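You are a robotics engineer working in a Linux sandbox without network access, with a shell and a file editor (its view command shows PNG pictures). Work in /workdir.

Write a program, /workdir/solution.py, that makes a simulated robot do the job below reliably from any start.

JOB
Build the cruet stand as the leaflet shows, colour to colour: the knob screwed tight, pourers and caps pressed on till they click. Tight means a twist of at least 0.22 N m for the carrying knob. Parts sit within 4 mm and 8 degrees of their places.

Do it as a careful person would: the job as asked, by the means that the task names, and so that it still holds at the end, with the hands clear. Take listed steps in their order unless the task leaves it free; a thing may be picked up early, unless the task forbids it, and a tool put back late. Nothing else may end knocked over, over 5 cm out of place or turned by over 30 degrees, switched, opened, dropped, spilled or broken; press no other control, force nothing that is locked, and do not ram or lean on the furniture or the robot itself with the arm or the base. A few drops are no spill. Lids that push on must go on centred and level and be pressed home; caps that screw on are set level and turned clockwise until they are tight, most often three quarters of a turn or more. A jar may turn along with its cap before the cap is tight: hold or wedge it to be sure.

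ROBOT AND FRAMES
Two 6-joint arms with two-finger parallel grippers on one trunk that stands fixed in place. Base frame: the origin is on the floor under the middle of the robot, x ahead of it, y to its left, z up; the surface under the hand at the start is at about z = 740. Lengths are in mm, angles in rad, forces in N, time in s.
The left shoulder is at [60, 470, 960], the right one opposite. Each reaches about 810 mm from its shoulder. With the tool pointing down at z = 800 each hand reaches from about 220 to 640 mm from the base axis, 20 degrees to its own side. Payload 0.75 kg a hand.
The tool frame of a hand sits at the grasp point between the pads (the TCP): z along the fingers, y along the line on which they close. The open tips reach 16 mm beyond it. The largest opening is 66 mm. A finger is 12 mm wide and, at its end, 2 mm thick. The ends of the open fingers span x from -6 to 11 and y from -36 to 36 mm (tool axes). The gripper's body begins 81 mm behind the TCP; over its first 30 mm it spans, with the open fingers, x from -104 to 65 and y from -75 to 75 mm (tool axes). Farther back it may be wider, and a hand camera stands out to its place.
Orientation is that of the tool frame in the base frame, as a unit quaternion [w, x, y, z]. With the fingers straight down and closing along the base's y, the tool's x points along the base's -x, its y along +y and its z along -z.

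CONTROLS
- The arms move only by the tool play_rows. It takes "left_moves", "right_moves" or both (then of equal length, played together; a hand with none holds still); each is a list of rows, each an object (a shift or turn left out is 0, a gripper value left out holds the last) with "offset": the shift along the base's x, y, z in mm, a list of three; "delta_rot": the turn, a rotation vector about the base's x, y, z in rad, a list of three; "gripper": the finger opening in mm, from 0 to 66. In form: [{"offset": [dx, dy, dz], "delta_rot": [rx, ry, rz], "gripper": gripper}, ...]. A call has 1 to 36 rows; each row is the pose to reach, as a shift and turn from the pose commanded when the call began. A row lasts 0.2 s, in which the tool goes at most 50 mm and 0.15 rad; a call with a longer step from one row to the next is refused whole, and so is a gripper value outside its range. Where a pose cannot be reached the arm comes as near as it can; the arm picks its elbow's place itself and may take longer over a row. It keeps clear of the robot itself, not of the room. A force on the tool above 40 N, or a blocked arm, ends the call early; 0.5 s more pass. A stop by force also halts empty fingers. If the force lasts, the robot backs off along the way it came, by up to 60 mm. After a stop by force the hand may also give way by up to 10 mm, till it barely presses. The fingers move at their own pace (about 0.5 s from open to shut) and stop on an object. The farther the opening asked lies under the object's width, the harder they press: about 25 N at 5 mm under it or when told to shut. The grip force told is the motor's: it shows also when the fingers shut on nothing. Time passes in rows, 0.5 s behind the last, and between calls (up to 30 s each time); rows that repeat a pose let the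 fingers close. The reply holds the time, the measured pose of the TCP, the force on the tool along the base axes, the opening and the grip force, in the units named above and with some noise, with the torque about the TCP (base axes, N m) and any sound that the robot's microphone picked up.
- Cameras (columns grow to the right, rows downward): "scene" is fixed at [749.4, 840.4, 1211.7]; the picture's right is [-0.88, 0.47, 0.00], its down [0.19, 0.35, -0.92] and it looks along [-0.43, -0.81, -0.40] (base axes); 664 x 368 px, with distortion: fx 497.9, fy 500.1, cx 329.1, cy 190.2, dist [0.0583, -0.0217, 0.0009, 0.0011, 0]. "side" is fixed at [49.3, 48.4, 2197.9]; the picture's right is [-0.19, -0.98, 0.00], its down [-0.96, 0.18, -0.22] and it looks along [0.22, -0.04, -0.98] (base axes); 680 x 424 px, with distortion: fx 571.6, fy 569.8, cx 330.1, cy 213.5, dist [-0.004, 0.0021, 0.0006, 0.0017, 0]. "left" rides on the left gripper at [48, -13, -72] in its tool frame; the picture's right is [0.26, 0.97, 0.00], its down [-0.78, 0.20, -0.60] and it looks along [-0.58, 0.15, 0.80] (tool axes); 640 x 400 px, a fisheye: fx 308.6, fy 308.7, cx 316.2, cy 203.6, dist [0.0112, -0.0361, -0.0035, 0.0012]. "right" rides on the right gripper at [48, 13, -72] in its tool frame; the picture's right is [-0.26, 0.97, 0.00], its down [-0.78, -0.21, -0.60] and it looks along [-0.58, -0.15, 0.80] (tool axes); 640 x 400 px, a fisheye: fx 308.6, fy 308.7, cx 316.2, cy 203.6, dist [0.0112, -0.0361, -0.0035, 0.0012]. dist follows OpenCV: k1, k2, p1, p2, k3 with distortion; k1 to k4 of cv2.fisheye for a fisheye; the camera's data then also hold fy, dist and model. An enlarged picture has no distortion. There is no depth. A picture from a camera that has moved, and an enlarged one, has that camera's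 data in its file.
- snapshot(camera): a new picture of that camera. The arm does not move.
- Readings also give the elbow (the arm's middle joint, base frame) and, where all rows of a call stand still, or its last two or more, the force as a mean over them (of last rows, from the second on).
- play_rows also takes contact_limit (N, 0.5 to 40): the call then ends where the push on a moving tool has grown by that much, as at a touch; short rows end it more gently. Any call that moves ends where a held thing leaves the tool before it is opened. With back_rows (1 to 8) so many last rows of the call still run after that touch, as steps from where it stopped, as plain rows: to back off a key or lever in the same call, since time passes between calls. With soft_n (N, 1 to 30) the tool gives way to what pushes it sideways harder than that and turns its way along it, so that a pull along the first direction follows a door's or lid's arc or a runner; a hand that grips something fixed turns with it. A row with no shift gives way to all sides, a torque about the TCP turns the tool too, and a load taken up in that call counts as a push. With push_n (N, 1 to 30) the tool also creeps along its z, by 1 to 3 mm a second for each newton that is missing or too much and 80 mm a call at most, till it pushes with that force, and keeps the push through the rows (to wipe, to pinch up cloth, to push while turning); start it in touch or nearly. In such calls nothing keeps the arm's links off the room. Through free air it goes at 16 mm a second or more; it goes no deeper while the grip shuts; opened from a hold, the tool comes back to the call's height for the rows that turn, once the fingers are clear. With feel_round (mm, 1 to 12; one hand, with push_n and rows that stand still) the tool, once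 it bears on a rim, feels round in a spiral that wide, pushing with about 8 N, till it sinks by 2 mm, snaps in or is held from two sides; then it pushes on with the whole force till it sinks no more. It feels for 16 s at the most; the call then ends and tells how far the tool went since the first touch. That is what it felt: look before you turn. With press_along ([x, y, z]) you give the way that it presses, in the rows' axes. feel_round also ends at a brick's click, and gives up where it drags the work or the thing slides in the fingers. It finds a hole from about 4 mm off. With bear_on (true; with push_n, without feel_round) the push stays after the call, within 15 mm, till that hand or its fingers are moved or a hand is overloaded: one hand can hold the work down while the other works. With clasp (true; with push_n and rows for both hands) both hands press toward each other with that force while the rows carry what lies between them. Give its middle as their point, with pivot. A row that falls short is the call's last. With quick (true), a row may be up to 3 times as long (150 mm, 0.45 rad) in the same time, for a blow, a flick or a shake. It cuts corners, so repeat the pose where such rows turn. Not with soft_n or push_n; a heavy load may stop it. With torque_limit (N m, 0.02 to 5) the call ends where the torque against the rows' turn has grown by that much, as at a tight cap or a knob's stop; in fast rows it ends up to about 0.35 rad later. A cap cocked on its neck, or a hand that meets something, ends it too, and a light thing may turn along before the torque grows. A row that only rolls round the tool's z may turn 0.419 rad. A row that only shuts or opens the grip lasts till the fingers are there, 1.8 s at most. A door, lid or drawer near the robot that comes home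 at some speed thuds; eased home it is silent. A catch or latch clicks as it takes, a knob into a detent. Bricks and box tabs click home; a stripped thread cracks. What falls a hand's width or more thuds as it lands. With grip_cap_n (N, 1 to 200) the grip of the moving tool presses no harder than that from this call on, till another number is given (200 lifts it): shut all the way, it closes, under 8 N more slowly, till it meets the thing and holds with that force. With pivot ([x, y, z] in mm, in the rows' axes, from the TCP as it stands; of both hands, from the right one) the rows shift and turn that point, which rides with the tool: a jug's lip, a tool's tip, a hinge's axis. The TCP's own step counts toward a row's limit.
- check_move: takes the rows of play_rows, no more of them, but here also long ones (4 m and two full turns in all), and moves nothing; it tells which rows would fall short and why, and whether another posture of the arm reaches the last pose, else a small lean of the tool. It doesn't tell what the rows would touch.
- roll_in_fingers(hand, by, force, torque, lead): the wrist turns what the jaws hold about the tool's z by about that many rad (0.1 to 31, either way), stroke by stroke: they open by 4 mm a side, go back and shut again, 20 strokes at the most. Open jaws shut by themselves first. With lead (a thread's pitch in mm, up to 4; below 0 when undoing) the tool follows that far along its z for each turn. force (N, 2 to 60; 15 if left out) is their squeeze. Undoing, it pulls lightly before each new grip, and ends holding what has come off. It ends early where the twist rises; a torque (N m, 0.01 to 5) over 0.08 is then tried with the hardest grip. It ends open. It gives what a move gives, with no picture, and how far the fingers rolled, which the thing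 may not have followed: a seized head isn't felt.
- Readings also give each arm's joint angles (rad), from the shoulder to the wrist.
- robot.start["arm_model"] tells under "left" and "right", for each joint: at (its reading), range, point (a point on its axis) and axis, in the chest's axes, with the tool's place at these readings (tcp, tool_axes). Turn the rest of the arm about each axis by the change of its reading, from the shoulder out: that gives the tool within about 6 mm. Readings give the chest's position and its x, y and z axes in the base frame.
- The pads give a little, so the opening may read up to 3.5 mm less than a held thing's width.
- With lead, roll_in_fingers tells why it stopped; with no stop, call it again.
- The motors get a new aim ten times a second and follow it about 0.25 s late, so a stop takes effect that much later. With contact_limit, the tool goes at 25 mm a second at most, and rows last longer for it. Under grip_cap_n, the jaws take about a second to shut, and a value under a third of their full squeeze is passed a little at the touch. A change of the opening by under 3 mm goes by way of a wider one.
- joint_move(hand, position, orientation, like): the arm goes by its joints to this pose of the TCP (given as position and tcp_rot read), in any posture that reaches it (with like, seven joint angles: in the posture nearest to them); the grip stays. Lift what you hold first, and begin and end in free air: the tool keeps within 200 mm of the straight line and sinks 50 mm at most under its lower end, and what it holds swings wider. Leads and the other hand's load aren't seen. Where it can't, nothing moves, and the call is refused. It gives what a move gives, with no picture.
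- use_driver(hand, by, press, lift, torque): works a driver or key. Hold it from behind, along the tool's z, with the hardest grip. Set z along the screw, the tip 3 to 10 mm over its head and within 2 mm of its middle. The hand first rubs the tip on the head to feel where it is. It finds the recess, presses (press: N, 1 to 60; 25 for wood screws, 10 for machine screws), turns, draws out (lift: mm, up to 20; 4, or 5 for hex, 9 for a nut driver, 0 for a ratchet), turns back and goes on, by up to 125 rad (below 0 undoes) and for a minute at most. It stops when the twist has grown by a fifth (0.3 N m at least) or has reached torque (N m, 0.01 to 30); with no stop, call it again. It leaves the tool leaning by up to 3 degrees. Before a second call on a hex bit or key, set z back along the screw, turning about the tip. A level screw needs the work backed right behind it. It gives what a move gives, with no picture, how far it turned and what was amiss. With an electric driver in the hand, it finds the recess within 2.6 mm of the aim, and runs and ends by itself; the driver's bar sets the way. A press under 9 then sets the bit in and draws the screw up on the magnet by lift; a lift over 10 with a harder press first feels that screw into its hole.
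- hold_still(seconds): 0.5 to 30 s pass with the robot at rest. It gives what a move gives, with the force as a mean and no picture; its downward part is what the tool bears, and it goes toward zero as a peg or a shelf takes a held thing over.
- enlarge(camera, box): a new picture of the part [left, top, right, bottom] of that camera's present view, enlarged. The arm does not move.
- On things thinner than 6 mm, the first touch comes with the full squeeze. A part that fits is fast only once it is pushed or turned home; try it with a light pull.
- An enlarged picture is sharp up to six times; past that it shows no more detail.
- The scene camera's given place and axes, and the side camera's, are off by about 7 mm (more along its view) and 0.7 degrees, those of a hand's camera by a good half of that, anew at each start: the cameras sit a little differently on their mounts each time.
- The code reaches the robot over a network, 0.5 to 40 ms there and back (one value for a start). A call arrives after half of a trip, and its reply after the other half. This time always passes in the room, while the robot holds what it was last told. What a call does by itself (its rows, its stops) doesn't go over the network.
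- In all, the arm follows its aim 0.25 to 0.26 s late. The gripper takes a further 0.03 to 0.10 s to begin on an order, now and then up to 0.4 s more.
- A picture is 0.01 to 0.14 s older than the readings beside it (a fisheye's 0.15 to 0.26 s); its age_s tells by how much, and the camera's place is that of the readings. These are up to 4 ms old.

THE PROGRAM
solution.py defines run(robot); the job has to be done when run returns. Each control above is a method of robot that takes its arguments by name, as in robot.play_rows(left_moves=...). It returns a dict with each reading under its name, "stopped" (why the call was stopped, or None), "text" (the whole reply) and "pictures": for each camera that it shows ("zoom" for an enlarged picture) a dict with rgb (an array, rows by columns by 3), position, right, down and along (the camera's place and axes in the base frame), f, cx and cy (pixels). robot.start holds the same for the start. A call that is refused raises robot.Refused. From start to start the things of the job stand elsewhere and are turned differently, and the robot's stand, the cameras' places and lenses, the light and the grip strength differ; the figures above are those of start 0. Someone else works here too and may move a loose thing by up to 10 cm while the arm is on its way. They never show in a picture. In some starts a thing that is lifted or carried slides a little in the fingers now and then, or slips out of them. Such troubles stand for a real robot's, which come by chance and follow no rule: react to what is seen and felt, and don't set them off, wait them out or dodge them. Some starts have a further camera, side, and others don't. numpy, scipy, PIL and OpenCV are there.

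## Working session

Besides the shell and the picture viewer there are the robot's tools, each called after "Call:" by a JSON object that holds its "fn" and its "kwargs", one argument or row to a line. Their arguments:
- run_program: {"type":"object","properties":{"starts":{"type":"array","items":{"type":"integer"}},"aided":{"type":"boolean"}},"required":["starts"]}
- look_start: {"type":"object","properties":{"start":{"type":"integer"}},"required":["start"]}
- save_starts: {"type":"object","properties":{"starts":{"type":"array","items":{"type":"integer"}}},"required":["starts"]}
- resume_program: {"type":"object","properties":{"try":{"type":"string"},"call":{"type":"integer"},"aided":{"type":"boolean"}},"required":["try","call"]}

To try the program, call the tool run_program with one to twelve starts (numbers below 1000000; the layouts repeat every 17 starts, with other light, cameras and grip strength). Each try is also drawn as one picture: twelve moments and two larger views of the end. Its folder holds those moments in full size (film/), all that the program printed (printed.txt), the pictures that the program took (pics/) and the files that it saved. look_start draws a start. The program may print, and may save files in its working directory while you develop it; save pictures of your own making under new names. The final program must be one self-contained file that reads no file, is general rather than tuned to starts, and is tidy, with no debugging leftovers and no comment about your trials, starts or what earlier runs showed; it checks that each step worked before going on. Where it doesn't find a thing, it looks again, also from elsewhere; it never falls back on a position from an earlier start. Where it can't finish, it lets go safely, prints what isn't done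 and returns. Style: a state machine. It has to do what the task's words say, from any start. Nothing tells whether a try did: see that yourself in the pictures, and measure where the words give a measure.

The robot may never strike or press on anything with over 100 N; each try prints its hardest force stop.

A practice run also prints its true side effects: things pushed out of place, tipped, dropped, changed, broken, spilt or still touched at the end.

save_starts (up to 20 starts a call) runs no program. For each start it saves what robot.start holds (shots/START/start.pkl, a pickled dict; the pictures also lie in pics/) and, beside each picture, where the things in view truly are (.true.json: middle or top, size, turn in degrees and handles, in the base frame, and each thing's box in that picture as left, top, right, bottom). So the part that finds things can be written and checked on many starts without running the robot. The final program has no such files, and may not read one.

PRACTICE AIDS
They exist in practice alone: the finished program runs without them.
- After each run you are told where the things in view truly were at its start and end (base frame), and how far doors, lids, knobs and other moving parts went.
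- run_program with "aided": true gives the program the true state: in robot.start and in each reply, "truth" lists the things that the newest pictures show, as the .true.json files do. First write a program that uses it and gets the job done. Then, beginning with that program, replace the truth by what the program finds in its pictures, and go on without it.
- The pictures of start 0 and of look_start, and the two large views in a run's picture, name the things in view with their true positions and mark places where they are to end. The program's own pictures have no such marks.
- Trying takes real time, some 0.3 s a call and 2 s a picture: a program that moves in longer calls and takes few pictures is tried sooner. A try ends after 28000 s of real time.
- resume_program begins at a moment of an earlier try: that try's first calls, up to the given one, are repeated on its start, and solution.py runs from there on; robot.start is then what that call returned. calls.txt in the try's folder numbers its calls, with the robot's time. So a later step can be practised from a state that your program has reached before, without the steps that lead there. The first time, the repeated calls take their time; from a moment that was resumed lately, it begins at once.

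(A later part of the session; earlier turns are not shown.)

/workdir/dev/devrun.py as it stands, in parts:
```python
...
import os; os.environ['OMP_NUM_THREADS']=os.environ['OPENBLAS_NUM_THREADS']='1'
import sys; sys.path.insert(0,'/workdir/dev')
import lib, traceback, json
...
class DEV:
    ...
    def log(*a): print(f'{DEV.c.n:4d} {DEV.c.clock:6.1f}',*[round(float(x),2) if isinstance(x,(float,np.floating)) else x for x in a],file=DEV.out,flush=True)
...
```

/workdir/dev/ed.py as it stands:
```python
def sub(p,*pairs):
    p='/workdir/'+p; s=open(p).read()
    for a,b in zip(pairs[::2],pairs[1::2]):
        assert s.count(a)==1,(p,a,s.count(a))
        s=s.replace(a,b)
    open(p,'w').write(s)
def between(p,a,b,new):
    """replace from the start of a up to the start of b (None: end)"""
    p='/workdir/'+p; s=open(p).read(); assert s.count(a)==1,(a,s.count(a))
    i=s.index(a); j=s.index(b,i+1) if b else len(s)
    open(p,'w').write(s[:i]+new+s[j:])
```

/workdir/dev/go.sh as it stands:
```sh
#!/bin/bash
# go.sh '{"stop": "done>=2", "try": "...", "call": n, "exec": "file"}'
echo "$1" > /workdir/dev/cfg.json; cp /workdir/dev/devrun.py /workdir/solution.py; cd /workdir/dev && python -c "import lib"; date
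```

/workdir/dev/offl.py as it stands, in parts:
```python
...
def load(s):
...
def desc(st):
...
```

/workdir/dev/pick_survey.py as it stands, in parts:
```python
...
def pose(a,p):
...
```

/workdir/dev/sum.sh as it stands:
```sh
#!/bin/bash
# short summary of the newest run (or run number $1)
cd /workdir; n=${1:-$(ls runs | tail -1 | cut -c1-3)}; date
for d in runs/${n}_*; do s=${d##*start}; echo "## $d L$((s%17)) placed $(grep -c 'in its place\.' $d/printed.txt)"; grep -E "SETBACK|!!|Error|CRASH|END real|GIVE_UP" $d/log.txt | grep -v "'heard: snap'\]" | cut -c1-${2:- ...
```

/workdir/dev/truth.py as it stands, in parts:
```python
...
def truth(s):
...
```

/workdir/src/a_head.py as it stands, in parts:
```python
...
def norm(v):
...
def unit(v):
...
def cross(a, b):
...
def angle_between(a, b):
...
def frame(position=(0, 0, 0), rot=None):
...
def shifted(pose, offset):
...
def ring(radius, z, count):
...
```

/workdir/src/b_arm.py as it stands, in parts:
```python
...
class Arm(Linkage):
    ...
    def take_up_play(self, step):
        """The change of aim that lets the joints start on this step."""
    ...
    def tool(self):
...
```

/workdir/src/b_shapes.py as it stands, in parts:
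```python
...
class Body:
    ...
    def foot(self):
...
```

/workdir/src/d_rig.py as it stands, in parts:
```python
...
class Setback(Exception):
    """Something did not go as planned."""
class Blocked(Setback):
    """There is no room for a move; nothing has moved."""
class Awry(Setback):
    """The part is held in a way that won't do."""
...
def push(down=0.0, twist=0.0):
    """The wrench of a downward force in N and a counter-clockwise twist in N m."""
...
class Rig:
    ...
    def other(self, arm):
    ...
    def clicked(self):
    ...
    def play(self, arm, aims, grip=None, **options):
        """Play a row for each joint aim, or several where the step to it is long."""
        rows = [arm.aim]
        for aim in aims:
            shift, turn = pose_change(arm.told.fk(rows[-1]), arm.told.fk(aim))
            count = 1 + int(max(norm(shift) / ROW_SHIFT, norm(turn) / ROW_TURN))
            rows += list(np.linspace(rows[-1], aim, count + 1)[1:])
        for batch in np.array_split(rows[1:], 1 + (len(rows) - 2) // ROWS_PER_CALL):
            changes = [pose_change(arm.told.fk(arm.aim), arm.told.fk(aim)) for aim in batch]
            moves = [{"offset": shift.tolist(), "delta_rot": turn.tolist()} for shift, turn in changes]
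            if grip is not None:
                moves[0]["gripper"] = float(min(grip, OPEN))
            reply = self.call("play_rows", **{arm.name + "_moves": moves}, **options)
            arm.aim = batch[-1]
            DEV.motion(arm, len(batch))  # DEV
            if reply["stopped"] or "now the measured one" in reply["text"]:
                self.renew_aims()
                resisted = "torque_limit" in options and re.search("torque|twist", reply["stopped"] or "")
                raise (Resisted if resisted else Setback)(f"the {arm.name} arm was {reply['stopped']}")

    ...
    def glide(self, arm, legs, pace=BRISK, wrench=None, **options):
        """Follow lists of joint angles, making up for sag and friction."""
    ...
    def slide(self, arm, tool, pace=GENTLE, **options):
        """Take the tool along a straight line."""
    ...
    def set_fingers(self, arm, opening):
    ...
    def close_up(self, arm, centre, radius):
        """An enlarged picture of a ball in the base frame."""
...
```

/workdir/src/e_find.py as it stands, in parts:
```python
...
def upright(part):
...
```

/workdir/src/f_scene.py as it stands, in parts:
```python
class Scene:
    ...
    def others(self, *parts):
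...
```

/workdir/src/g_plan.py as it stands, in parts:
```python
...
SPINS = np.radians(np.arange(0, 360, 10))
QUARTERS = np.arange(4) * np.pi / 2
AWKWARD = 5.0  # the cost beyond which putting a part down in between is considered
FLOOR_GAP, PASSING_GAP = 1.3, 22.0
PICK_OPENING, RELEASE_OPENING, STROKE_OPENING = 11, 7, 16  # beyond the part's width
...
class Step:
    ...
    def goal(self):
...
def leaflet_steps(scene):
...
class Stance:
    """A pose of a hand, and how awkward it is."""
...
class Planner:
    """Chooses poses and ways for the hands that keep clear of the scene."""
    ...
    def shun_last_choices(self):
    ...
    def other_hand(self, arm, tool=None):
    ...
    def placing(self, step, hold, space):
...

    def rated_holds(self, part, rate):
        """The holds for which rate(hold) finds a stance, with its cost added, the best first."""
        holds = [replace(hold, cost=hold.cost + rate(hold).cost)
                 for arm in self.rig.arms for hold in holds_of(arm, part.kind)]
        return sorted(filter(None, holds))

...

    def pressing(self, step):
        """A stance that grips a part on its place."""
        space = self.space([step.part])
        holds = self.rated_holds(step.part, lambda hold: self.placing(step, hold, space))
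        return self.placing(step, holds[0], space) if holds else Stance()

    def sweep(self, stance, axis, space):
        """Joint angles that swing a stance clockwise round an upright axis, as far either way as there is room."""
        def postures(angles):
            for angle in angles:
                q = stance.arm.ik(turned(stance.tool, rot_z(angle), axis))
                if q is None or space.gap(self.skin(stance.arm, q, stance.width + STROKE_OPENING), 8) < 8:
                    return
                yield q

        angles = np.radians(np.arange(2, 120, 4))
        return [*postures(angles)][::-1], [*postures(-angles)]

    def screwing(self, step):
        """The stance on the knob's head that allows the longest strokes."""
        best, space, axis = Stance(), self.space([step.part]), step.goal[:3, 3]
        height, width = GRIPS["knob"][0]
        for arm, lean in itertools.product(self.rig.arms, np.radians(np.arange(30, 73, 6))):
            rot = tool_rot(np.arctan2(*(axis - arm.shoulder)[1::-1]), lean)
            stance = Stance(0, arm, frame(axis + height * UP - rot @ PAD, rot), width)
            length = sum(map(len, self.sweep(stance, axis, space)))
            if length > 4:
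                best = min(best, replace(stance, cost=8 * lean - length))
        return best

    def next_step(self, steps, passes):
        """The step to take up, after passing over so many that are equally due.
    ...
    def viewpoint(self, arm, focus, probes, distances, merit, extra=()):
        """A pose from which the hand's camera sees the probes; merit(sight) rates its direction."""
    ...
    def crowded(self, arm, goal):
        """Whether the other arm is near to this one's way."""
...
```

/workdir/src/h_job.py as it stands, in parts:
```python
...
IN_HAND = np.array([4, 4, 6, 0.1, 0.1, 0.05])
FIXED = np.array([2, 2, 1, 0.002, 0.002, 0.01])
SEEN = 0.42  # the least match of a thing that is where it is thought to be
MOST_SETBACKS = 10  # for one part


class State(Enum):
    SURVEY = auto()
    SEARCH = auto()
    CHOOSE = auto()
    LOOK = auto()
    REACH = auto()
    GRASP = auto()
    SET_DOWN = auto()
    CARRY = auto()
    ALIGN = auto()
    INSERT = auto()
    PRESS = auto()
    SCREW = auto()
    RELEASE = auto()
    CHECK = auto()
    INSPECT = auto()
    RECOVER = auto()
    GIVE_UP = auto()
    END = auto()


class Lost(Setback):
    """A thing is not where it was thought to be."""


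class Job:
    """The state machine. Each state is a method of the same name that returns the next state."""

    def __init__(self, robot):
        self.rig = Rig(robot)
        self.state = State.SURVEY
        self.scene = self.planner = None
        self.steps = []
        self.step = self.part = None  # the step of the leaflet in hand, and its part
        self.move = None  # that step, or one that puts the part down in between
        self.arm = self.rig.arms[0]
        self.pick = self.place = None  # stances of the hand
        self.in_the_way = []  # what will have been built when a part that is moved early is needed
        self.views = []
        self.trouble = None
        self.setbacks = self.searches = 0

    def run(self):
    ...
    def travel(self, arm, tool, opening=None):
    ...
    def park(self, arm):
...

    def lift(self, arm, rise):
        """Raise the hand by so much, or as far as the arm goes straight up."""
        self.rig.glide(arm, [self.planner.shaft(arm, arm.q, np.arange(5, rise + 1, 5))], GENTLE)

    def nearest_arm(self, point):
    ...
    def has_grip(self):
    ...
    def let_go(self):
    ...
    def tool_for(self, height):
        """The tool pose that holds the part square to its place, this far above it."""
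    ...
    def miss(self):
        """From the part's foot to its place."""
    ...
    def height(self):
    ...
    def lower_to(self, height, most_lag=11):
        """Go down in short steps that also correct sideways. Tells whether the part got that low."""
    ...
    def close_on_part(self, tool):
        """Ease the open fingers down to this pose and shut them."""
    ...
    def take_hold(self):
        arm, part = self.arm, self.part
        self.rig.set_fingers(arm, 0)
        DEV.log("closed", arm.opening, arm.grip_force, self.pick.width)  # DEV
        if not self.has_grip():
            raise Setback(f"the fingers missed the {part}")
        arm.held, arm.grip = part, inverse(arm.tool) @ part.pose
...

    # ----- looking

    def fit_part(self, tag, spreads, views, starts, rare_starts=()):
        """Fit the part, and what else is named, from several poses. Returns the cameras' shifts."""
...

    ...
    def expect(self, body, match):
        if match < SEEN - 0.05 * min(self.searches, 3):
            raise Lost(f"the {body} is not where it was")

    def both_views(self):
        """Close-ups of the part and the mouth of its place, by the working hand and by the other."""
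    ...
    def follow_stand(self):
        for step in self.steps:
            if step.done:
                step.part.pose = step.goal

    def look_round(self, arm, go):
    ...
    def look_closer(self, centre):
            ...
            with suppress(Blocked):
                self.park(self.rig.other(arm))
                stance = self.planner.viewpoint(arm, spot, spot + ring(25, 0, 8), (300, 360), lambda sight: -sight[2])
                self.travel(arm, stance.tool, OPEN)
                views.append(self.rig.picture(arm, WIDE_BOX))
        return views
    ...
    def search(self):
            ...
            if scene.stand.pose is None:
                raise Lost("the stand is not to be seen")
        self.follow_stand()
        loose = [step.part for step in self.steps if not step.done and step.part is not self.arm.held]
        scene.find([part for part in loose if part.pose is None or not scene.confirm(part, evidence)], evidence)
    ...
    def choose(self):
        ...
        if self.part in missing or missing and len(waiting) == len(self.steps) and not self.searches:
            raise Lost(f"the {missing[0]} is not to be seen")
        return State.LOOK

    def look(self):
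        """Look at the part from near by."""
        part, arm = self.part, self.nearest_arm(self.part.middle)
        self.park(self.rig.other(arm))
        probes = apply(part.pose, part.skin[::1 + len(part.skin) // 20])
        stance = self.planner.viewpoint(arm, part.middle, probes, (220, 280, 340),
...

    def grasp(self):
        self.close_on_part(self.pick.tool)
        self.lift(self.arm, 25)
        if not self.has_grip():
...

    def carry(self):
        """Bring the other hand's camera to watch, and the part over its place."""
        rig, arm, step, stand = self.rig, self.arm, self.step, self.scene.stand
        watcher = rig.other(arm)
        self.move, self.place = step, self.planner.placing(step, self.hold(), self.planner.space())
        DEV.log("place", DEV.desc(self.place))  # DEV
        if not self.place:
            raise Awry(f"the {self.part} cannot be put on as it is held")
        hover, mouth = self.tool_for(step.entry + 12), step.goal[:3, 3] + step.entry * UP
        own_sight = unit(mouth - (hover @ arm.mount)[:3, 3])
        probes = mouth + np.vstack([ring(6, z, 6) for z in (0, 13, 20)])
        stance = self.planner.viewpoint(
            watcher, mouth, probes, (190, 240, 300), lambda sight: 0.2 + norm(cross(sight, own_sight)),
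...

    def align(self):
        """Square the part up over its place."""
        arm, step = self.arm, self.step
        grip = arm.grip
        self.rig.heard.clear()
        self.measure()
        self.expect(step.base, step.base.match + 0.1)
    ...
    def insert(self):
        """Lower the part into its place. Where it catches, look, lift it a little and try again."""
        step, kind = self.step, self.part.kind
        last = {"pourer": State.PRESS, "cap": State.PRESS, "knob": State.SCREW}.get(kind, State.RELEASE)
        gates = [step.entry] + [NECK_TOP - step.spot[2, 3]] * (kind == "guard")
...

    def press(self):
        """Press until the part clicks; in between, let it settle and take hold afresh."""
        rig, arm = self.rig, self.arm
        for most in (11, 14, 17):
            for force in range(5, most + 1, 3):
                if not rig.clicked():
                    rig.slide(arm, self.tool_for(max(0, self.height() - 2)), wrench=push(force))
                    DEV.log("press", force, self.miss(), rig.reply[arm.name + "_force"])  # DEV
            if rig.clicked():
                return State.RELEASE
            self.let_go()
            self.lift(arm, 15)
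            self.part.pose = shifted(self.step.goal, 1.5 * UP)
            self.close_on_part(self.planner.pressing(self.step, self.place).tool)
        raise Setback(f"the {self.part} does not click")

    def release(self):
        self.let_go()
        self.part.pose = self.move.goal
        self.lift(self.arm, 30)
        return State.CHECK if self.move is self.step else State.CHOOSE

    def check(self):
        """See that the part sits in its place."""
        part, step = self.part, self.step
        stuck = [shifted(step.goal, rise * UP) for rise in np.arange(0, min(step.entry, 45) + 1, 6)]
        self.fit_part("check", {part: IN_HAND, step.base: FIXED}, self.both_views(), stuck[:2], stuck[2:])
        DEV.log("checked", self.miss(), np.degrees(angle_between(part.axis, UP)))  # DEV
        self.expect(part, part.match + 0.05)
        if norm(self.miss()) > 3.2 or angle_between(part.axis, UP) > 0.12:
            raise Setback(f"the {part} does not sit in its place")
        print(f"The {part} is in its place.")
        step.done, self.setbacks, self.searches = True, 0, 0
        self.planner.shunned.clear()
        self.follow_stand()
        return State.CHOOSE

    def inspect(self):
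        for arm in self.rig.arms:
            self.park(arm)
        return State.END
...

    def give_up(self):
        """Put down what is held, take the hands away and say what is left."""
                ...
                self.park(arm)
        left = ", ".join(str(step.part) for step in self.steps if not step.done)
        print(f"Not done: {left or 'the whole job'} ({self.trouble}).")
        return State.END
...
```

```bash
cd /workdir; cat > /tmp/e2.py <<'E'
import sys; sys.path.insert(0,'/workdir/dev')
from ed import *
p='src/h_job.py'
sub(p,'''MOST_SETBACKS = 10  # for one part
''','''MOST_SETBACKS = 12  # for one part
MOST_TURN = 48.0  # rad of the knob between two looks at it
SEATED_TWIST, TIGHT_TWIST = 0.2, 0.3  # N m
''','''    SCREW = auto()
    RELEASE = auto()
''','''    START_THREAD = auto()
    SCREW = auto()
    TIGHTEN = auto()
    RELEASE = auto()
    COME_BACK = auto()
''','''    """A thing is not where it was thought to be."""
''','''    """A thing is not where it was thought to be."""

    def __init__(self, body):
        super().__init__(f"the {body} is not to be seen")
        self.body = body
''','raise Lost(f"the {body} is not where it was")','raise Lost(body)',
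'''                raise Lost("the stand is not to be seen")
        self.follow''','''                raise Lost(scene.stand)
        self.follow''','raise Lost("the stand is not to be seen")','raise Lost(self.scene.stand)',
'''            raise Lost(f"the {missing[0]} is not to be seen")
        return State.LOOK''','''            raise Lost(missing[0])
        return State.COME_BACK if self.step.begun else State.LOOK''',
'''    def lift(self, arm, rise):''','''    def go_alone(self, arm, tool, opening):
        """Travel, after taking the other arm out of the way."""
        q = arm.ik(tool, lenient=True)
        if q is not None and (self.setbacks or self.planner.crowded(arm, q)):
            self.park(self.rig.other(arm))
        self.travel(arm, tool, opening)

    def lift(self, arm, rise):''',
'''        part, arm = self.part, self.nearest_arm(self.part.middle)
        self.park(self.rig.other(arm))
''','''        part, arm = self.part, self.nearest_arm(self.part.middle)
''','''        self.travel(arm, stance.tool, OPEN)
        self.views =''','''        self.go_alone(arm, stance.tool, OPEN)
        self.views =''',
'''        self.park(self.rig.other(arm))
        self.travel(arm, shifted(self.pick.tool, 28 * UP), self.pick.width + PICK_OPENING)''',
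'''        self.go_alone(arm, shifted(self.pick.tool, 28 * UP), self.pick.width + PICK_OPENING)''',
'''            if step.done:
                step.part.pose = step.goal
''','''            if step.begun:
                step.part.pose = step.goal

    def watch(self, hover):
        """Bring the other hand's camera to where it sees the place past this tool pose, and look at the stand."""
        rig, planner, stand = self.rig, self.planner, self.scene.stand
        watcher, mouth = rig.other(self.arm), self.step.goal[:3, 3] + self.step.entry * UP
        own_sight = unit(mouth - (hover @ self.arm.mount)[:3, 3])
        probes = mouth + np.vstack([ring(6, z, 6) for z in (0, 13, 20)])
        stance = planner.viewpoint(watcher, mouth, probes, (190, 240, 300),
                                   lambda sight: 0.2 + norm(cross(sight, own_sight)),
                                   planner.other_hand(watcher)[:1] + planner.other_hand(watcher, hover)[:1])
        DEV.log("watch", DEV.desc(stance))  # DEV
        self.travel(watcher, stance.tool, OPEN)
        view = rig.close_up(watcher, stand.foot + 50 * UP, 115)
        seen = stand.at(stand.pose)
        fit({seen: UPRIGHT}, [view], self.scene.others(stand), 6, 0.1)
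        DEV.look("stand", [view], [seen], self.scene.others(stand), None, [stand.pose])  # DEV
        self.expect(stand, seen.match)
        stand.pose = upright(seen)
        self.follow_stand()
''','''                if step.done:
                    step.part.pose = None''','''                if step.begun:
                    step.part.pose = None''',
'if not step.done and step.part is not self.arm.held]','if not step.begun and step.part is not self.arm.held]',
'"knob": State.SCREW}','"knob": State.START_THREAD}',
'''        self.setbacks = self.searches = 0
''','''        self.setbacks = self.searches = self.inspections = 0
''')
between(p,'    def carry(self):','    def align(self):','''    def carry(self):
        """Bring the part over its place."""
        step = self.step
        self.move, self.place = step, self.planner.placing(step, self.hold(), self.planner.space())
        DEV.log("place", DEV.desc(self.place))  # DEV
        if not self.place:
            raise Awry(f"the {self.part} cannot be put on as it is held")
        self.watch(self.tool_for(step.entry + 12))
        self.travel(self.arm, self.tool_for(step.entry + 26))
        return State.ALIGN

''')
between(p,'    def press(self):','    def give_up(self):','''    def press(self):
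        """Press until the part clicks, a little harder at each new attempt."""
        rig, arm = self.rig, self.arm
        if not arm.held:
            rig.heard.clear()
            self.close_on_part(shifted(self.place.tool, -self.miss()))
        for force in np.arange(5, 12 + 3 * min(self.setbacks, 2), 3):
            if not rig.clicked():
                rig.slide(arm, self.tool_for(max(0, self.height() - 2)), wrench=push(force))
                DEV.log("press", force, self.miss(), rig.reply[arm.name + "_force"])  # DEV
        return State.RELEASE

    def start_thread(self):
        """Set the knob on the thread and, bearing on it lightly, give it one stroke."""
        self.lower_to(0, 8)
        back, forth = self.stroke(self.tool_for(self.height()))
        self.rig.glide(self.arm, [back[::-1]], wrench=push(2))
        self.rig.glide(self.arm, [back + forth], wrench=push(3), torque_limit=TIGHT_TWIST)
        return State.RELEASE

    def screw(self):
        """Turn the knob clockwise, stroke by stroke, until it resists."""
        rig, arm = self.rig, self.arm
        back, forth = self.stroke(self.place.tool)
        rig.slide(arm, self.place.tool)
        way_back = back
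        for _ in range(int(MOST_TURN / SWEEP_STEP / (1 + len(back + forth)))):
            rig.glide(arm, [way_back[::-1]])
            self.take_hold()
            try:
                rig.glide(arm, [back + forth], torque_limit=SEATED_TWIST)
            except Resisted:
                return State.TIGHTEN
            DEV.log("stroke", len(back + forth) * 4, self.miss(), rig.reply[arm.name + "_moment"][2])  # DEV
            arm.held, self.part.pose, way_back = None, self.step.goal, back + forth
            rig.set_fingers(arm, self.pick.width + STROKE_OPENING)
        rig.glide(arm, [forth[::-1]])
        return State.RELEASE

    def tighten(self):
        self.step.fastened = True
        return State.RELEASE

    def release(self):
        self.let_go()
        self.part.pose = self.move.goal
        self.lift(self.arm, 30)
        if self.move is not self.step:
            return State.CHOOSE
        self.step.begun = True
        if self.part.kind != "knob":
            self.step.fastened = self.part.kind not in ("pourer", "cap") or self.rig.clicked()
        return State.CHECK if self.step.fastened else State.COME_BACK

    def come_back(self):
        """Bring a hand over a part that is on its place, to fasten it or to look at it again."""
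        step, planner = self.step, self.planner
        self.setbacks += 1
        if self.setbacks > MOST_SETBACKS:
            return State.GIVE_UP
        plan = planner.screwing if self.part.kind == "knob" else planner.pressing
        self.follow_stand()
        self.move, self.arm = step, plan(step).arm
        self.watch(shifted(plan(step).tool, 28 * UP))
        self.pick = self.place = plan(step, [self.arm])
        DEV.log("back", DEV.desc(self.place))  # DEV
        self.travel(self.arm, shifted(self.place.tool, 28 * UP), self.pick.width + STROKE_OPENING)
        return State.CHECK

    def check(self):
        """See that the part sits in its place."""
        part, step = self.part, self.step
        stuck = [shifted(step.goal, rise * UP) for rise in np.arange(0, min(step.entry, 45) + 1, 6)]
        before = step.goal[:3, 3]
        shifts = self.fit_part("check", {part: IN_HAND, step.base: FIXED}, self.both_views(), stuck[:2], stuck[2:])
        for body in (part, step.base):
            body.pose = shifted(body.pose, -shifts[0])
        self.place.tool = shifted(self.place.tool, step.goal[:3, 3] - before)
        DEV.log("checked", self.miss(), np.degrees(angle_between(part.axis, UP)))  # DEV
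        self.expect(part, part.match + 0.05)
        allowed = 3.2 if step.fastened else step.entry - 3.5
        if max(norm(self.miss()[:2]) / 3.2, abs(self.height()) / allowed, angle_between(part.axis, UP) / 0.12) > 1:
            raise Setback(f"the {part} does not sit in its place")
        if not step.fastened:
            return State.SCREW if part.kind == "knob" else State.PRESS
        print(f"The {part} is in its place.")
        step.done, self.setbacks, self.searches, self.doubts = True, 0, 0, 0
        self.planner.shunned.clear()
        self.follow_stand()
        return State.CHOOSE

    def inspect(self):
        """With the hands clear, look the finished stand over from both sides."""
        rig, planner, stand = self.rig, self.planner, self.scene.stand
        topmost = [step for step in self.steps if step.part.kind in ("knob", "pourer", "cap")]
        probes, focus = np.array([step.part.middle for step in topmost]), stand.foot + 120 * UP
        for arm in (self.arm, rig.other(self.arm)):
            stance = planner.viewpoint(arm, focus, probes, (270, 330), lambda sight: 1, planner.other_hand(arm))
            self.travel(arm, stance.tool, OPEN)
        views = [rig.close_up(arm, focus, 120) for arm in rig.arms]
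        logged = [body.pose for body in [stand] + [step.part for step in topmost]]  # DEV
        spreads = {stand: FIXED, **{step.part: IN_HAND for step in topmost}}
        fit(spreads, views, self.scene.others(*spreads), 4, 0.6)
        DEV.look("inspect", views, list(spreads), self.scene.others(*spreads), None, logged)  # DEV
        self.inspections += 1
        for step in topmost if self.inspections < 3 else ():
            step.done = step.part.match > SEEN - 0.12 and norm(step.goal[:3, 3] - step.part.foot) < 3.5
        self.follow_stand()
        return State.END if all(step.done for step in topmost) else State.CHOOSE

    def recover(self):
        """Get clear, and decide where to take the work up again."""
        arm, part, step = self.arm, self.part, self.step
        self.setbacks += 1
        if self.setbacks > MOST_SETBACKS:
            return State.GIVE_UP
        if not self.steps:
            return State.SURVEY
        self.planner.shun_last_choices()
        lost = self.trouble.body if isinstance(self.trouble, Lost) else None
        if arm.held and (step.begun or self.rig.clicked()):
            return State.RELEASE
        if arm.held and not self.has_grip() and arm.opening < 8:
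            arm.held = None
            part.pose = frame(np.r_[part.foot[:2], TABLE_Z])
            self.rig.set_fingers(arm, self.pick.width + RELEASE_OPENING)
            return State.SEARCH
        if arm.held:
            self.lift(arm, 25)
            if lost:
                return State.SEARCH
            return State.SET_DOWN if isinstance(self.trouble, Awry) or int(self.setbacks) % 3 == 0 else State.CARRY
        if arm.grip_force > 5:
            self.let_go()
        if step and step.begun and lost is not self.scene.stand:
            self.doubts += 1
            if self.doubts < 2 or not lost and part.kind in ("knob", "pourer", "cap") and (step.fastened or part.kind == "knob"):
                return State.CHOOSE
            step.begun, step.fastened, self.doubts = False, False, 0
        return State.SEARCH if lost or int(self.setbacks) % 3 == 0 else State.CHOOSE

''')
sub(p,'self.setbacks = self.searches = self.inspections = 0','self.setbacks = self.searches = self.doubts = self.inspections = 0',
'''    # ----- looking
''','''    def stroke(self, tool):
        """The parts of a clockwise stroke round the rod before and after this tool pose."""
        space = self.planner.space([self.part], self.planner.other_hand(self.arm))
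        return self.planner.sweep(Stance(0, self.arm, tool, self.pick.width), self.step.goal[:3, 3], space)

    # ----- looking
''',
'''        grip = arm.grip
        self.rig.heard.clear()
''','''        grip = arm.grip
''','''    def grasp(self):
''','''    def grasp(self):
        self.rig.heard.clear()
''','''        self.lower_to(0, 8)
        back, forth''','''        self.lower_to(0, 8)
        self.step.begun = True
        back, forth''')
sub('src/g_plan.py','np.radians(np.arange(2, 120, 4))','np.arange(0.5, 30) * SWEEP_STEP','QUARTERS = np.arange(4) * np.pi / 2\n','QUARTERS = np.arange(4) * np.pi / 2\nSWEEP_STEP = 0.07\n')
between('src/g_plan.py','    def pressing(self, step):','    def sweep(','''    def pressing(self, step, arms=None):
        """A stance that grips a part on its place."""
        space = self.space([step.part])
        for hold in self.rated_holds(step.part, lambda hold: self.placing(step, hold, space), arms):
            return self.placing(step, hold, space)
        raise Blocked(f"no hand can get at the {step.part}")

''')
sub('src/g_plan.py','def rated_holds(self, part, rate):','def rated_holds(self, part, rate, arms=None):','for arm in self.rig.arms for hold in holds_of','for arm in arms or self.rig.arms for hold in holds_of',
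'def screwing(self, step):','def screwing(self, step, arms=None):','itertools.product(self.rig.arms, np.radians(np.arange(30, 73, 6)))','itertools.product(arms or self.rig.arms, np.radians(np.arange(30, 73, 6)))',
'frame(axis + height * UP - rot @ PAD, rot), width)','frame(axis + (height + 2) * UP - rot @ PAD, rot), width)',
'''                best = min(best, replace(stance, cost=8 * lean - length))
''','''                best = min(best, replace(stance, cost=8 * lean - length))
        if not best:
            raise Blocked("no hand has room to turn the knob")
''')
E
python /tmp/e2.py; cat dev/offl.py dev/p1.py
```

```text
from lib import *
def load(s):
    arms,V,T,X=pickle.load(open(f'sv/{s}.pkl','rb')); S=pickle.load(open(f'sv/scene{s}.pkl','rb'))
    if not hasattr(S,'table'): S.table=S.fixtures.pop(1)
    rig=Rig.__new__(Rig); rig.arms=arms
    for a in arms: a.q=posture(a,PARKED); a.opening=66
    return rig,S
def desc(st):
    if not st: return 'NONE'
    z=st.tool[:3,2]; return f"{st.arm.name[0]}{st.cost:.1f} l{np.degrees(np.arccos(-z[2]))*(1 if st.tool[2,0]<0 else -1):.0f} h{np.degrees(np.arctan2(z[1],z[0])):.0f} w{st.width:.0f}"
from offl import *
for s in map(int,sys.argv[1:]):
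    rig,S=load(s); P=Planner(rig,S); steps=leaflet_steps(S); t=time.time(); out=[]
    for i,a in ((0,0),(9,1),(13,1)): steps[i:i+4]=sorted(steps[i:i+4],key=lambda st:-norm(apply(S.stand.pose,[*SEAT_SPOTS[st.part.colour],0])-rig.arms[a].shoulder))
    for st in steps:
        m=f'{st.part.kind[:4]}{(st.part.colour or " ")[0]}'
        for k in range(3 if st.part.pose is not None else 0):
            t0=time.time()
            try: b,mv=P.transfer(st,[])
            except Setback as e: out.append(m+' FAIL'); break
            m+=' '+desc(b)
            if mv is st:
                if k or b.cost>2: out.append(m)
                break
            m+=f' -> {mv.goal[:3,3].round()} {mv.goal[:3,2].round(1)} ({time.time()-t0:.0f}s)'; st.part.pose=mv.goal
        else: out.append(m+' LOOP')
        st.part.pose=st.goal
    print(s%17,f'{time.time()-t:.0f}s',' | '.join(out),flush=True)
```

```bash
cd /workdir/dev; export OMP_NUM_THREADS=1 OPENBLAS_NUM_THREADS=1; python - <<'E'
from ed import *
sub('src/h_job.py','if step and step.begun and lost is not self.scene.stand:','if step and step.begun and not step.done and lost is not self.scene.stand:',
'''        left = ", ".join(str(step.part) for step in self.steps if not step.done)
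        print(f"Not done: {left or 'the whole job'} ({self.trouble}).")''','''        left = ", ".join(str(step.part) for step in self.steps if not step.done) or "the last look"
        print(f"Not done: {left if self.steps else 'the whole job'} ({self.trouble}).")''')
E
cat > p3.py <<'E'
from offl import *
for s in map(int,sys.argv[1:]):
    rig,S=load(s); P=Planner(rig,S); steps=leaflet_steps(S)
    for st in steps[:9]: st.part.pose=st.goal
    t=time.time(); b=P.screwing(steps[8]); t=time.time()-t
    sw=P.sweep(b,steps[8].goal[:3,3],P.space([steps[8].part]))
    for st in steps: st.part.pose=st.goal
    print(s%17,desc(b),[len(x)*4 for x in sw],sw[0][0].round(2),f'{t:.1f}s',desc(P.pressing(steps[14])),flush=True)
E
ls sv | head -40 | tr '\n' ' '; echo; echo 170 171 172 173 174 175 176 177 178 179 180 181 182 183 184 185 186 | xargs -n 9 -P 2 python p3.py
```

```text
170.pkl 171.pkl 172.pkl 173.pkl 174.pkl 175.pkl 176.pkl 177.pkl 178.pkl 179.pkl 180.pkl 181.pkl 182.pkl 183.pkl 184.pkl 185.pkl 186.pkl scene170.pkl scene171.pkl scene172.pkl scene173.pkl scene174.pkl scene175.pkl scene176.pkl scene177.pkl scene178.pkl scene179.pkl scene180.pkl scene181.pkl scene182.pkl scene183.pkl scene184.pkl scene185.pkl scene186.pkl 
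0 l-37.0 l36 h-50 w34 [84, 84] [-1.08  0.95  0.52  0.66  1.71 -1.6 ] 0.4s l0.9 l30 h-60 w14
9 l-28.1 l42 h-44 w34 [68, 68] [-0.98  0.96  0.54  0.7   1.54 -1.33] 0.3s l1.0 l36 h-47 w14
1 l-25.3 l48 h-45 w34 [64, 64] [-1.01  0.98  0.54  0.8   1.42 -1.38] 0.1s r1.0 l36 h42 w14
10 r-23.3 l48 h45 w34 [60, 60] [ 0.55  0.95  0.6   0.83  1.32 -1.32] 0.1s r1.0 l36 h41 w14
2 r-38.1 l42 h47 w34 [88, 88] [ 0.59  0.98  0.51  0.71  1.77 -1.6 ] 0.1s r1.0 l42 h78 w14
11 r-32.1 l42 h50 w34 [76, 76] [ 0.62  0.94  0.57  0.77  1.6  -1.52] 0.2s r0.9 l30 h56 w14
3 r-29.3 l48 h50 w34 [72, 72] [ 0.64  1.01  0.51  0.75  1.55 -1.43] 0.1s r0.9 l30 h53 w14
12 r-34.1 l42 h42 w34 [80, 80] [ 0.47  0.96  0.53  0.79  1.66 -1.57] 0.1s r0.9 l30 h38 w14
4 r-30.1 l42 h47 w34 [72, 72] [ 0.58  0.93  0.59  0.77  1.51 -1.47] 0.1s r0.9 l30 h49 w14
5 r-25.3 l48 h46 w34 [64, 64] [ 0.57  0.98  0.55  0.87  1.39 -1.33] 0.1s l1.0 l36 h-54 w14
13 l-39.0 l36 h-50 w34 [88, 88] [-1.06  0.95  0.51  0.58  1.75 -1.59] 0.2s r1.0 l36 h59 w14
6 l-29.3 l48 h-46 w34 [72, 72] [-1.06  1.01  0.5   0.89  1.57 -1.49] 0.1s l1.0 l36 h-50 w14
14 r-43.8 l30 h46 w34 [96, 96] [ 0.62  0.93  0.52  0.53  1.85 -1.74] 0.2s r0.9 l30 h38 w14
7 r-33.3 l48 h48 w34 [80, 80] [ 0.57  0.99  0.54  0.93  1.63 -1.54] 0.1s l1.0 l36 h-55 w14
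15 l-25.3 l48 h-46 w34 [64, 64] [-1.06  1.    0.5   0.88  1.43 -1.34] 0.1s r1.0 l36 h52 w14
8 r-29.3 l48 h48 w34 [72, 72] [ 0.57  0.98  0.55  0.88  1.56 -1.51] 0.1s r1.0 l36 h49 w14
16 l-27.3 l48 h-48 w34 [68, 68] [-1.08  1.    0.52  0.82  1.51 -1.46] 0.1s l1.0 l36 h-51 w14
```

```bash
cd /workdir/dev; cat > x_tight.py <<'E'
def tighten(job):
    arm,part=job.arm,job.part
    def tr():
        rig.close_up(rig.other(arm),part.foot,60)
        return [(DEV.truth[n]['centre'],DEV.truth[n]['yaw']) for n in ('carrying knob','cruet stand')]
    def rd(): return 'hand %.1f'%np.degrees(np.arctan2(arm.tool[1,1],arm.tool[0,1])),rig.reply[arm.name+'_force'],rig.reply[arm.name+'_moment']
    DEV.log('T0',rd(),tr()); DEV.log(DEV.truth['carrying knob'])
    back,forth=job.stroke(job.place.tool)
    for lim in DEV.cfg['lims']:
        arm.held=None; part.pose=job.step.goal
        rig.set_fingers(arm,50)
        path=back+forth; k=int(np.argmin([norm(q-arm.q) for q in path])); j=len(back)-4
        rig.glide(arm,[path[k:j+1] if k<=j else path[j:k+1][::-1]])
        job.take_hold(); DEV.log('T before',lim,rd(),tr())
        try:
            leg=np.array(path[j:j+8]); aims=[]; last=arm.q
            for s in np.arange(0.25,7.01,0.25):
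                q=np.array([np.interp(s,np.arange(8),c) for c in leg.T]); arm.take_up_play(q-last); last=q
                aims.append(q-arm.sag(q)+arm.way*JOINT_PLAY)
            rig.play(arm,aims,torque_limit=lim)
            DEV.log('T no stop',lim,rd(),tr())
        except Setback as e: DEV.log('T stop',lim,e,rd(),tr())
    job.step.fastened=True
    return State.RELEASE
Job.tighten=tighten
E
sed -i 's/re.search("torque|twist", reply\["stopped"\] or "")/"left the tool" not in reply["text"]/' ../src/d_rig.py
./go.sh '{"exec":"/workdir/dev/x_tight.py","lims":[0.3,0.3],"241":{"lims":[0.15,0.25,0.35]},"243":{"lims":[0.3,0.5,0.8,1.5]},"244":{"lims":[]}}'
```

```text
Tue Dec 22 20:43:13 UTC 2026
```

Call:
{"fn": "run_program", "kwargs": {
  "starts": [241,242,243,244],
  "aided": true
}}

```text
start 241: the program ran to its end; ended at 1356 s after 1082 calls; force stops 1, the hardest at 40 N; side effects: none; picture: runs/020_start241/film.png
truly, at the start (base frame, mm): cruet stand middle [459.0, -5.0, 823.0], turned -87.0 degrees; olive oil cruet middle [243.0, 352.0, 802.0], turned -87.0 degrees; sesame oil cruet middle [383.0, 229.0, 810.0], turned -114.0 degrees; wine vinegar cruet middle [539.0, 414.0, 802.0], turned -16.0 degrees; cider vinegar cruet middle [339.0, 345.0, 810.0], turned -159.0 degrees; beech column middle [466.0, 245.0, 799.0], turned -90.0 degrees; neck guard middle [484.0, -250.0, 756.0], turned -90.0 degrees; beech collar middle [507.0, 352.0, 754.0], turned 89.0 degrees; brass washer middle [321.0, 245.0, 757.0], turned -90.0 degrees; carrying knob middle [529.0, 275.0, 782.0], turned -98.0 degrees; green pourer middle [436.0, -406.0, 776.0], turned -26.0 degrees; yellow pourer middle [300.0, -183.0, 776.0], turned -62.0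 degrees; red pourer middle [304.0, -484.0, 768.0], turned -6.0 degrees; blue pourer middle [303.0, -455.0, 761.0], turned 8.0 degrees; green dust cap middle [278.0, -333.0, 757.0], turned 57.0 degrees; yellow dust cap middle [451.0, -352.0, 757.0], turned -134.0 degrees
truly, at the end (base frame, mm): cruet stand middle [459.0, -5.0, 823.0], turned -87.0 degrees; olive oil cruet middle [456.0, 55.0, 820.0], turned 2.0 degrees; sesame oil cruet middle [399.0, -7.0, 820.0], turned -44.0 degrees; wine vinegar cruet middle [462.0, -66.0, 820.0], turned 54.0 degrees; cider vinegar cruet middle [520.0, -3.0, 820.0], turned -97.0 degrees; beech column middle [459.0, -5.0, 809.0], turned -71.0 degrees; neck guard middle [459.0, -5.0, 869.0], turned 2.0 degrees; beech collar middle [459.0, -5.0, 883.0], turned 114.0 degrees; brass washer middle [460.0, -5.0, 890.0], turned 112.0 degrees; carrying knob middle [459.0, -5.0, 925.0], turned -73.0 degrees; green pourer middle [456.0, 55.0, 895.0], turned -129.0 degrees; yellow pourer middle [399.0, -7.0, 895.0], turned -171.0 degrees; red pourer middle [462.0, -66.0, 895.0], turned -112.0 degrees; blue pourer middle [520.0, -3.0, 895.0], turned -160.0 degrees; green dust cap middle [456.0, 55.0, 920.0], turned -146.0 degrees; yellow dust cap middle [399.0, -7.0, 920.0], turned -98.0 degrees
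The red cruet is in its place.
The blue cruet is in its place.
The yellow cruet is in its place.
The green cruet is in its place.
The column is in its place.
The guard is in its place.
The collar is in its place.
The washer is in its place.
The knob is in its place.
The green pourer is in its place.
The blue pourer is in its place.
The yellow pourer is in its place.
The red pourer is in its place.
The green cap is in its place.
The blue cap is in its place.
The yellow cap is in its place.
Setback: the red cap is not to be seen
Setback: the right arm was stopped in row 8 (right hand): the force on the tool passed its limit at 40 N (the readings are from after the stop) (hand on the other arm); the commanded pose is now the measured one
The red cap is in its place.

start 242: the program ran to its end; ended at 1460 s after 1074 calls; force stops 0; side effects: none; picture: runs/020_start242/film.png
truly, at the start (base frame, mm): cruet stand middle [478.0, -23.0, 823.0], turned -92.0 degrees; olive oil cruet middle [440.0, 461.0, 764.0], turned 0.0 degrees; sesame oil cruet middle [437.0, 131.0, 810.0], turned -33.0 degrees; wine vinegar cruet middle [534.0, 197.0, 810.0], turned 66.0 degrees; cider vinegar cruet middle [516.0, 471.0, 764.0], turned -177.0 degrees; beech column middle [466.0, 245.0, 799.0], turned -90.0 degrees; neck guard middle [484.0, -250.0, 756.0], turned -90.0 degrees; beech collar middle [354.0, 384.0, 751.0], turned -38.0 degrees; brass washer middle [321.0, 245.0, 757.0], turned -90.0 degrees; carrying knob middle [248.0, 324.0, 774.0], turned -167.0 degrees; green pourer middle [278.0, -355.0, 776.0], turned -51.0 degrees; yellow pourer middle [276.0, 43.0, 768.0], turned 151.0 degrees; red pourer middle [453.0, -360.0, 776.0], turned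 110.0 degrees; blue pourer middle [350.0, -304.0, 777.0], turned 135.0 degrees; green dust cap middle [258.0, -210.0, 747.0], turned -90.0 degrees; yellow dust cap middle [477.0, -445.0, 749.0], turned 34.0 degrees
truly, at the end (base frame, mm): cruet stand middle [478.0, -24.0, 823.0], turned -92.0 degrees; olive oil cruet middle [479.0, 37.0, 820.0], turned -160.0 degrees; sesame oil cruet middle [418.0, -21.0, 820.0], turned -52.0 degrees; wine vinegar cruet middle [475.0, -84.0, 820.0], turned 162.0 degrees; cider vinegar cruet middle [538.0, -26.0, 820.0], turned 88.0 degrees; beech column middle [477.0, -24.0, 809.0], turned 134.0 degrees; neck guard middle [477.0, -24.0, 869.0], turned -2.0 degrees; beech collar middle [477.0, -24.0, 883.0], turned 149.0 degrees; brass washer middle [477.0, -24.0, 890.0], turned 81.0 degrees; carrying knob middle [478.0, -24.0, 925.0], turned -66.0 degrees; green pourer middle [479.0, 37.0, 895.0], turned 49.0 degrees; yellow pourer middle [418.0, -21.0, 895.0], turned -108.0 degrees; red pourer middle [475.0, -84.0, 895.0], turned -119.0 degrees; blue pourer middle [538.0, -26.0, 895.0], turned 78.0 degrees; green dust cap middle [479.0, 37.0, 920.0], turned 131.0 degrees; yellow dust cap middle [418.0, -21.0, 920.0], turned -121.0 degrees
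The red cruet is in its place.
The blue cruet is in its place.
The yellow cruet is in its place.
The green cruet is in its place.
The column is in its place.
The guard is in its place.
The collar is in its place.
Setback: the washer does not sit in its place
The washer is in its place.
The knob is in its place.
The green pourer is in its place.
The blue pourer is in its place.
The yellow pourer is in its place.
The red pourer is in its place.
The green cap is in its place.
The blue cap is in its place.
The yellow cap is in its place.
The red cap is in its place.

start 243: the program ran to its end; ended at 1412 s after 989 calls; force stops 0; side effects: none; picture: runs/020_start243/film.png
truly, at the start (base frame, mm): cruet stand middle [497.0, 0.0, 823.0], turned -93.0 degrees; olive oil cruet middle [386.0, 318.0, 810.0], turned 57.0 degrees; sesame oil cruet middle [592.0, 366.0, 810.0], turned 126.0 degrees; wine vinegar cruet middle [422.0, 413.0, 802.0], turned -112.0 degrees; cider vinegar cruet middle [603.0, 238.0, 810.0], turned -126.0 degrees; beech column middle [516.0, 245.0, 799.0], turned -90.0 degrees; neck guard middle [526.0, -212.0, 756.0], turned 174.0 degrees; beech collar middle [361.0, 201.0, 754.0], turned 91.0 degrees; brass washer middle [371.0, 245.0, 757.0], turned -90.0 degrees; carrying knob middle [510.0, 412.0, 774.0], turned 171.0 degrees; green pourer middle [435.0, -439.0, 768.0], turned 105.0 degrees; yellow pourer middle [296.0, -111.0, 768.0], turned 150.0 degrees; red pourer middle [514.0, -411.0, 776.0], turned 168.0 degrees; blue pourer middle [384.0, -454.0, 768.0], turned -20.0 degrees; green dust cap middle [356.0, -358.0, 757.0], turned 143.0 degrees; yellow dust cap middle [529.0, -506.0, 749.0], turned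 96.0 degrees
truly, at the end (base frame, mm): cruet stand middle [498.0, -1.0, 823.0], turned -93.0 degrees; olive oil cruet middle [501.0, 60.0, 820.0], turned 146.0 degrees; sesame oil cruet middle [437.0, 4.0, 820.0], turned 92.0 degrees; wine vinegar cruet middle [494.0, -60.0, 820.0], turned -14.0 degrees; cider vinegar cruet middle [557.0, -5.0, 820.0], turned 94.0 degrees; beech column middle [497.0, -1.0, 809.0], turned -12.0 degrees; neck guard middle [498.0, 0.0, 869.0], turned -94.0 degrees; beech collar middle [498.0, 0.0, 883.0], turned -41.0 degrees; brass washer middle [498.0, 0.0, 890.0], turned 87.0 degrees; carrying knob middle [498.0, -1.0, 925.0], turned -178.0 degrees; green pourer middle [501.0, 60.0, 895.0], turned -18.0 degrees; yellow pourer middle [437.0, 4.0, 895.0], turned 171.0 degrees; red pourer middle [494.0, -60.0, 895.0], turned -64.0 degrees; blue pourer middle [557.0, -5.0, 895.0], turned -84.0 degrees; green dust cap middle [501.0, 60.0, 920.0], turned -109.0 degrees; yellow dust cap middle [437.0, 4.0, 920.0], turned -97.0 degrees
The blue cruet is in its place.
The red cruet is in its place.
The green cruet is in its place.
The yellow cruet is in its place.
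Setback: the column is not to be seen
The column is in its place.
The guard is in its place.
The collar is in its place.
The washer is in its place.
The knob is in its place.
The green pourer is in its place.
The blue pourer is in its place.
The yellow pourer is in its place.
The red pourer is in its place.
The green cap is in its place.
The blue cap is in its place.
The yellow cap is in its place.
The red cap is in its place.

start 244: the program ran to its end; ended at 1018 s after 689 calls; force stops 0; side effects: none; picture: runs/020_start244/film.png
truly, at the start (base frame, mm): cruet stand middle [486.0, 30.0, 823.0], turned -90.0 degrees; olive oil cruet middle [330.0, 458.0, 802.0], turned -27.0 degrees; sesame oil cruet middle [576.0, 363.0, 810.0], turned -116.0 degrees; wine vinegar cruet middle [424.0, 363.0, 810.0], turned -9.0 degrees; cider vinegar cruet middle [513.0, 198.0, 810.0], turned -89.0 degrees; beech column middle [516.0, 295.0, 799.0], turned -90.0 degrees; neck guard middle [534.0, -200.0, 756.0], turned -90.0 degrees; beech collar middle [434.0, 290.0, 754.0], turned 26.0 degrees; brass washer middle [371.0, 295.0, 757.0], turned -90.0 degrees; carrying knob middle [304.0, 169.0, 774.0], turned -32.0 degrees; green pourer middle [297.0, -218.0, 768.0], turned -150.0 degrees; yellow pourer middle [366.0, -58.0, 757.0], turned 16.0 degrees; red pourer middle [394.0, -361.0, 776.0], turned -59.0 degrees; blue pourer middle [355.0, -2.0, 768.0], turned -88.0 degrees; green dust cap middle [310.0, 67.0, 749.0], turned -109.0 degrees; yellow dust cap middle [504.0, -336.0, 757.0], turned 56.0 degrees
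truly, at the end (base frame, mm): cruet stand middle [486.0, 30.0, 823.0], turned -90.0 degrees; olive oil cruet middle [486.0, 91.0, 820.0], turned 30.0 degrees; sesame oil cruet middle [426.0, 30.0, 820.0], turned -151.0 degrees; wine vinegar cruet middle [486.0, -29.0, 820.0], turned 104.0 degrees; cider vinegar cruet middle [546.0, 30.0, 820.0], turned 143.0 degrees; beech column middle [485.0, 30.0, 809.0], turned -88.0 degrees; neck guard middle [486.0, 30.0, 869.0], turned 0.0 degrees; beech collar middle [486.0, 30.0, 883.0], turned -93.0 degrees; brass washer middle [486.0, 30.0, 890.0], turned 49.0 degrees; carrying knob middle [486.0, 30.0, 925.0], turned 55.0 degrees; green pourer middle [486.0, 91.0, 895.0], turned -168.0 degrees; yellow pourer middle [611.0, 83.0, 754.0], turned 115.0 degrees; red pourer middle [394.0, -361.0, 776.0], turned -59.0 degrees; blue pourer middle [546.0, 30.0, 895.0], turned -171.0 degrees; green dust cap middle [310.0, 67.0, 749.0], turned -109.0 degrees; yellow dust cap middle [504.0, -336.0, 757.0], turned 56.0 degrees
The red cruet is in its place.
The blue cruet is in its place.
The yellow cruet is in its place.
The green cruet is in its place.
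The column is in its place.
The guard is in its place.
The collar is in its place.
The washer is in its place.
The knob is in its place.
Setback: no free way for the left arm
The green pourer is in its place.
The blue pourer is in its place.
Setback: the yellow pourer cannot be put on as it is held
Setback: there is no room to put the yellow pourer down
Setback: the yellow pourer cannot be put on as it is held
Setback: there is no room to put the yellow pourer down
Setback: the yellow pourer cannot be put on as it is held
Setback: there is no room to put the yellow pourer down
Setback: there is no room to put the yellow pourer down
Setback: the yellow pourer cannot be put on as it is held
Setback: there is no room to put the yellow pourer down
Setback: there is no room to put the yellow pourer down
Setback: the yellow pourer cannot be put on as it is held
Setback: there is no room to put the yellow pourer down
Not done: yellow pourer, red pourer, green cap, yellow cap, red cap, blue cap (there is no room to put the yellow pourer down).
```

```bash
cd /workdir; dev/sum.sh 020 170 16
```

```text
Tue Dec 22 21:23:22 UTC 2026
## runs/020_start241 L3 placed 17
 543  768.6 !! play_rows ['stopped in row 9 (left hand): the torque grew by the amount asked; the commanded pose is now the measured one']
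 553  776.2 !! play_rows ['stopped in row 3 (left hand): the torque grew by the amount asked; the commanded pose is now the measured one']
 563  784.0 !! play_rows ['stopped in row 3 (left hand): the torque grew by the amount asked; the commanded pose is now the measured one']
 573  793.3 !! play_rows ['stopped in row 6 (left hand): the torque grew by the amount asked; the commanded pose is now the measured one']
 881 1155.0 SETBACK the red cap is not to be seen
 985 1284.8 !! play_rows ['stops so far: 1, the hardest at 40 N', 'stopped in row 8 (right hand): the force on the tool passed its limit at 40 N (the readings are from af
 986 1285.5 !! joint_move ['stops so far: 1, the hardest at 40 N']
 987 1286.3 !! joint_move ['stops so far: 1, the hardest at 40 N']
 987 1286.3 SETBACK the right arm was stopped in row 8 (right hand): the force on the tool passed its limit at 40 N (the readings are from after the stop) (hand on the ot
 988 1287.8 !! play_rows ['stops so far: 1, the hardest at 40 N']
 989 1292.0 !! play_rows ['stops so far: 1, the hardest at 40 N']
 990 1293.0 !! hold_still ['stops so far: 1, the hardest at 40 N']
 992 1295.8 !! play_rows ['stops so far: 1, the hardest at 40 N']
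 993 1296.8 !! hold_still ['stops so far: 1, the hardest at 40 N']
 996 1303.7 !! play_rows ['stops so far: 1, the hardest at 40 N']
 997 1304.8 !! hold_still ['stops so far: 1, the hardest at 40 N']
## runs/020_start242 L4 placed 17
 564  713.3 SETBACK the washer does not sit in its place
 682  997.6 !! play_rows ['stopped in row 15 (right hand): the torque grew by the amount asked; the commanded pose is now the measured one']
 692 1006.3 !! play_rows ['stopped in row 3 (right hand): the torque grew by the amount asked; the commanded pose is now the measured one']
1074 1459.6 END real 2268.15 cpu 179.17 {'joint_move': array([36. , 47.1]), 'hold_still': array([191. , 204.1]), 'enlarge': array([303. , 333.5]), 'play_rows': array([ 54
## runs/020_start243 L5 placed 17
 302  361.6 SETBACK the column is not to be seen
 572  873.0 !! play_rows ['stopped in row 7 (right hand): the torque grew by the amount asked; the commanded pose is now the measured one']
 989 1411.5 END real 2124.39 cpu 178.31 {'joint_move': array([34. , 41.8]), 'hold_still': array([173. , 184.4]), 'enlarge': array([258., 276.]), 'play_rows': array([ 524.
## runs/020_start244 L6 placed 11
 554  830.0 !! play_rows ['stopped in row 10 (left hand): the torque grew by the amount asked; the commanded pose is now the measured one']
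 582  869.0 SETBACK no free way for the left arm
 675  993.4 SETBACK the yellow pourer cannot be put on as it is held
 676  995.4 SETBACK there is no room to put the yellow pourer down
 677  997.1 SETBACK the yellow pourer cannot be put on as it is held
 678  998.6 SETBACK there is no room to put the yellow pourer down
 679 1000.3 SETBACK the yellow pourer cannot be put on as it is held
 680 1001.9 SETBACK there is no room to put the yellow pourer down
 681 1003.6 SETBACK there is no room to put the yellow pourer down
 682 1005.2 SETBACK the yellow pourer cannot be put on as it is held
 683 1006.8 SETBACK there is no room to put the yellow pourer down
 684 1008.5 SETBACK there is no room to put the yellow pourer down
 685 1010.2 SETBACK the yellow pourer cannot be put on as it is held
 686 1011.8 SETBACK there is no room to put the yellow pourer down
 686 1011.8 == GIVE_UP yellow pourer real 1609
 688 1014.1 !! play_rows ['heard: thud, thud']
```

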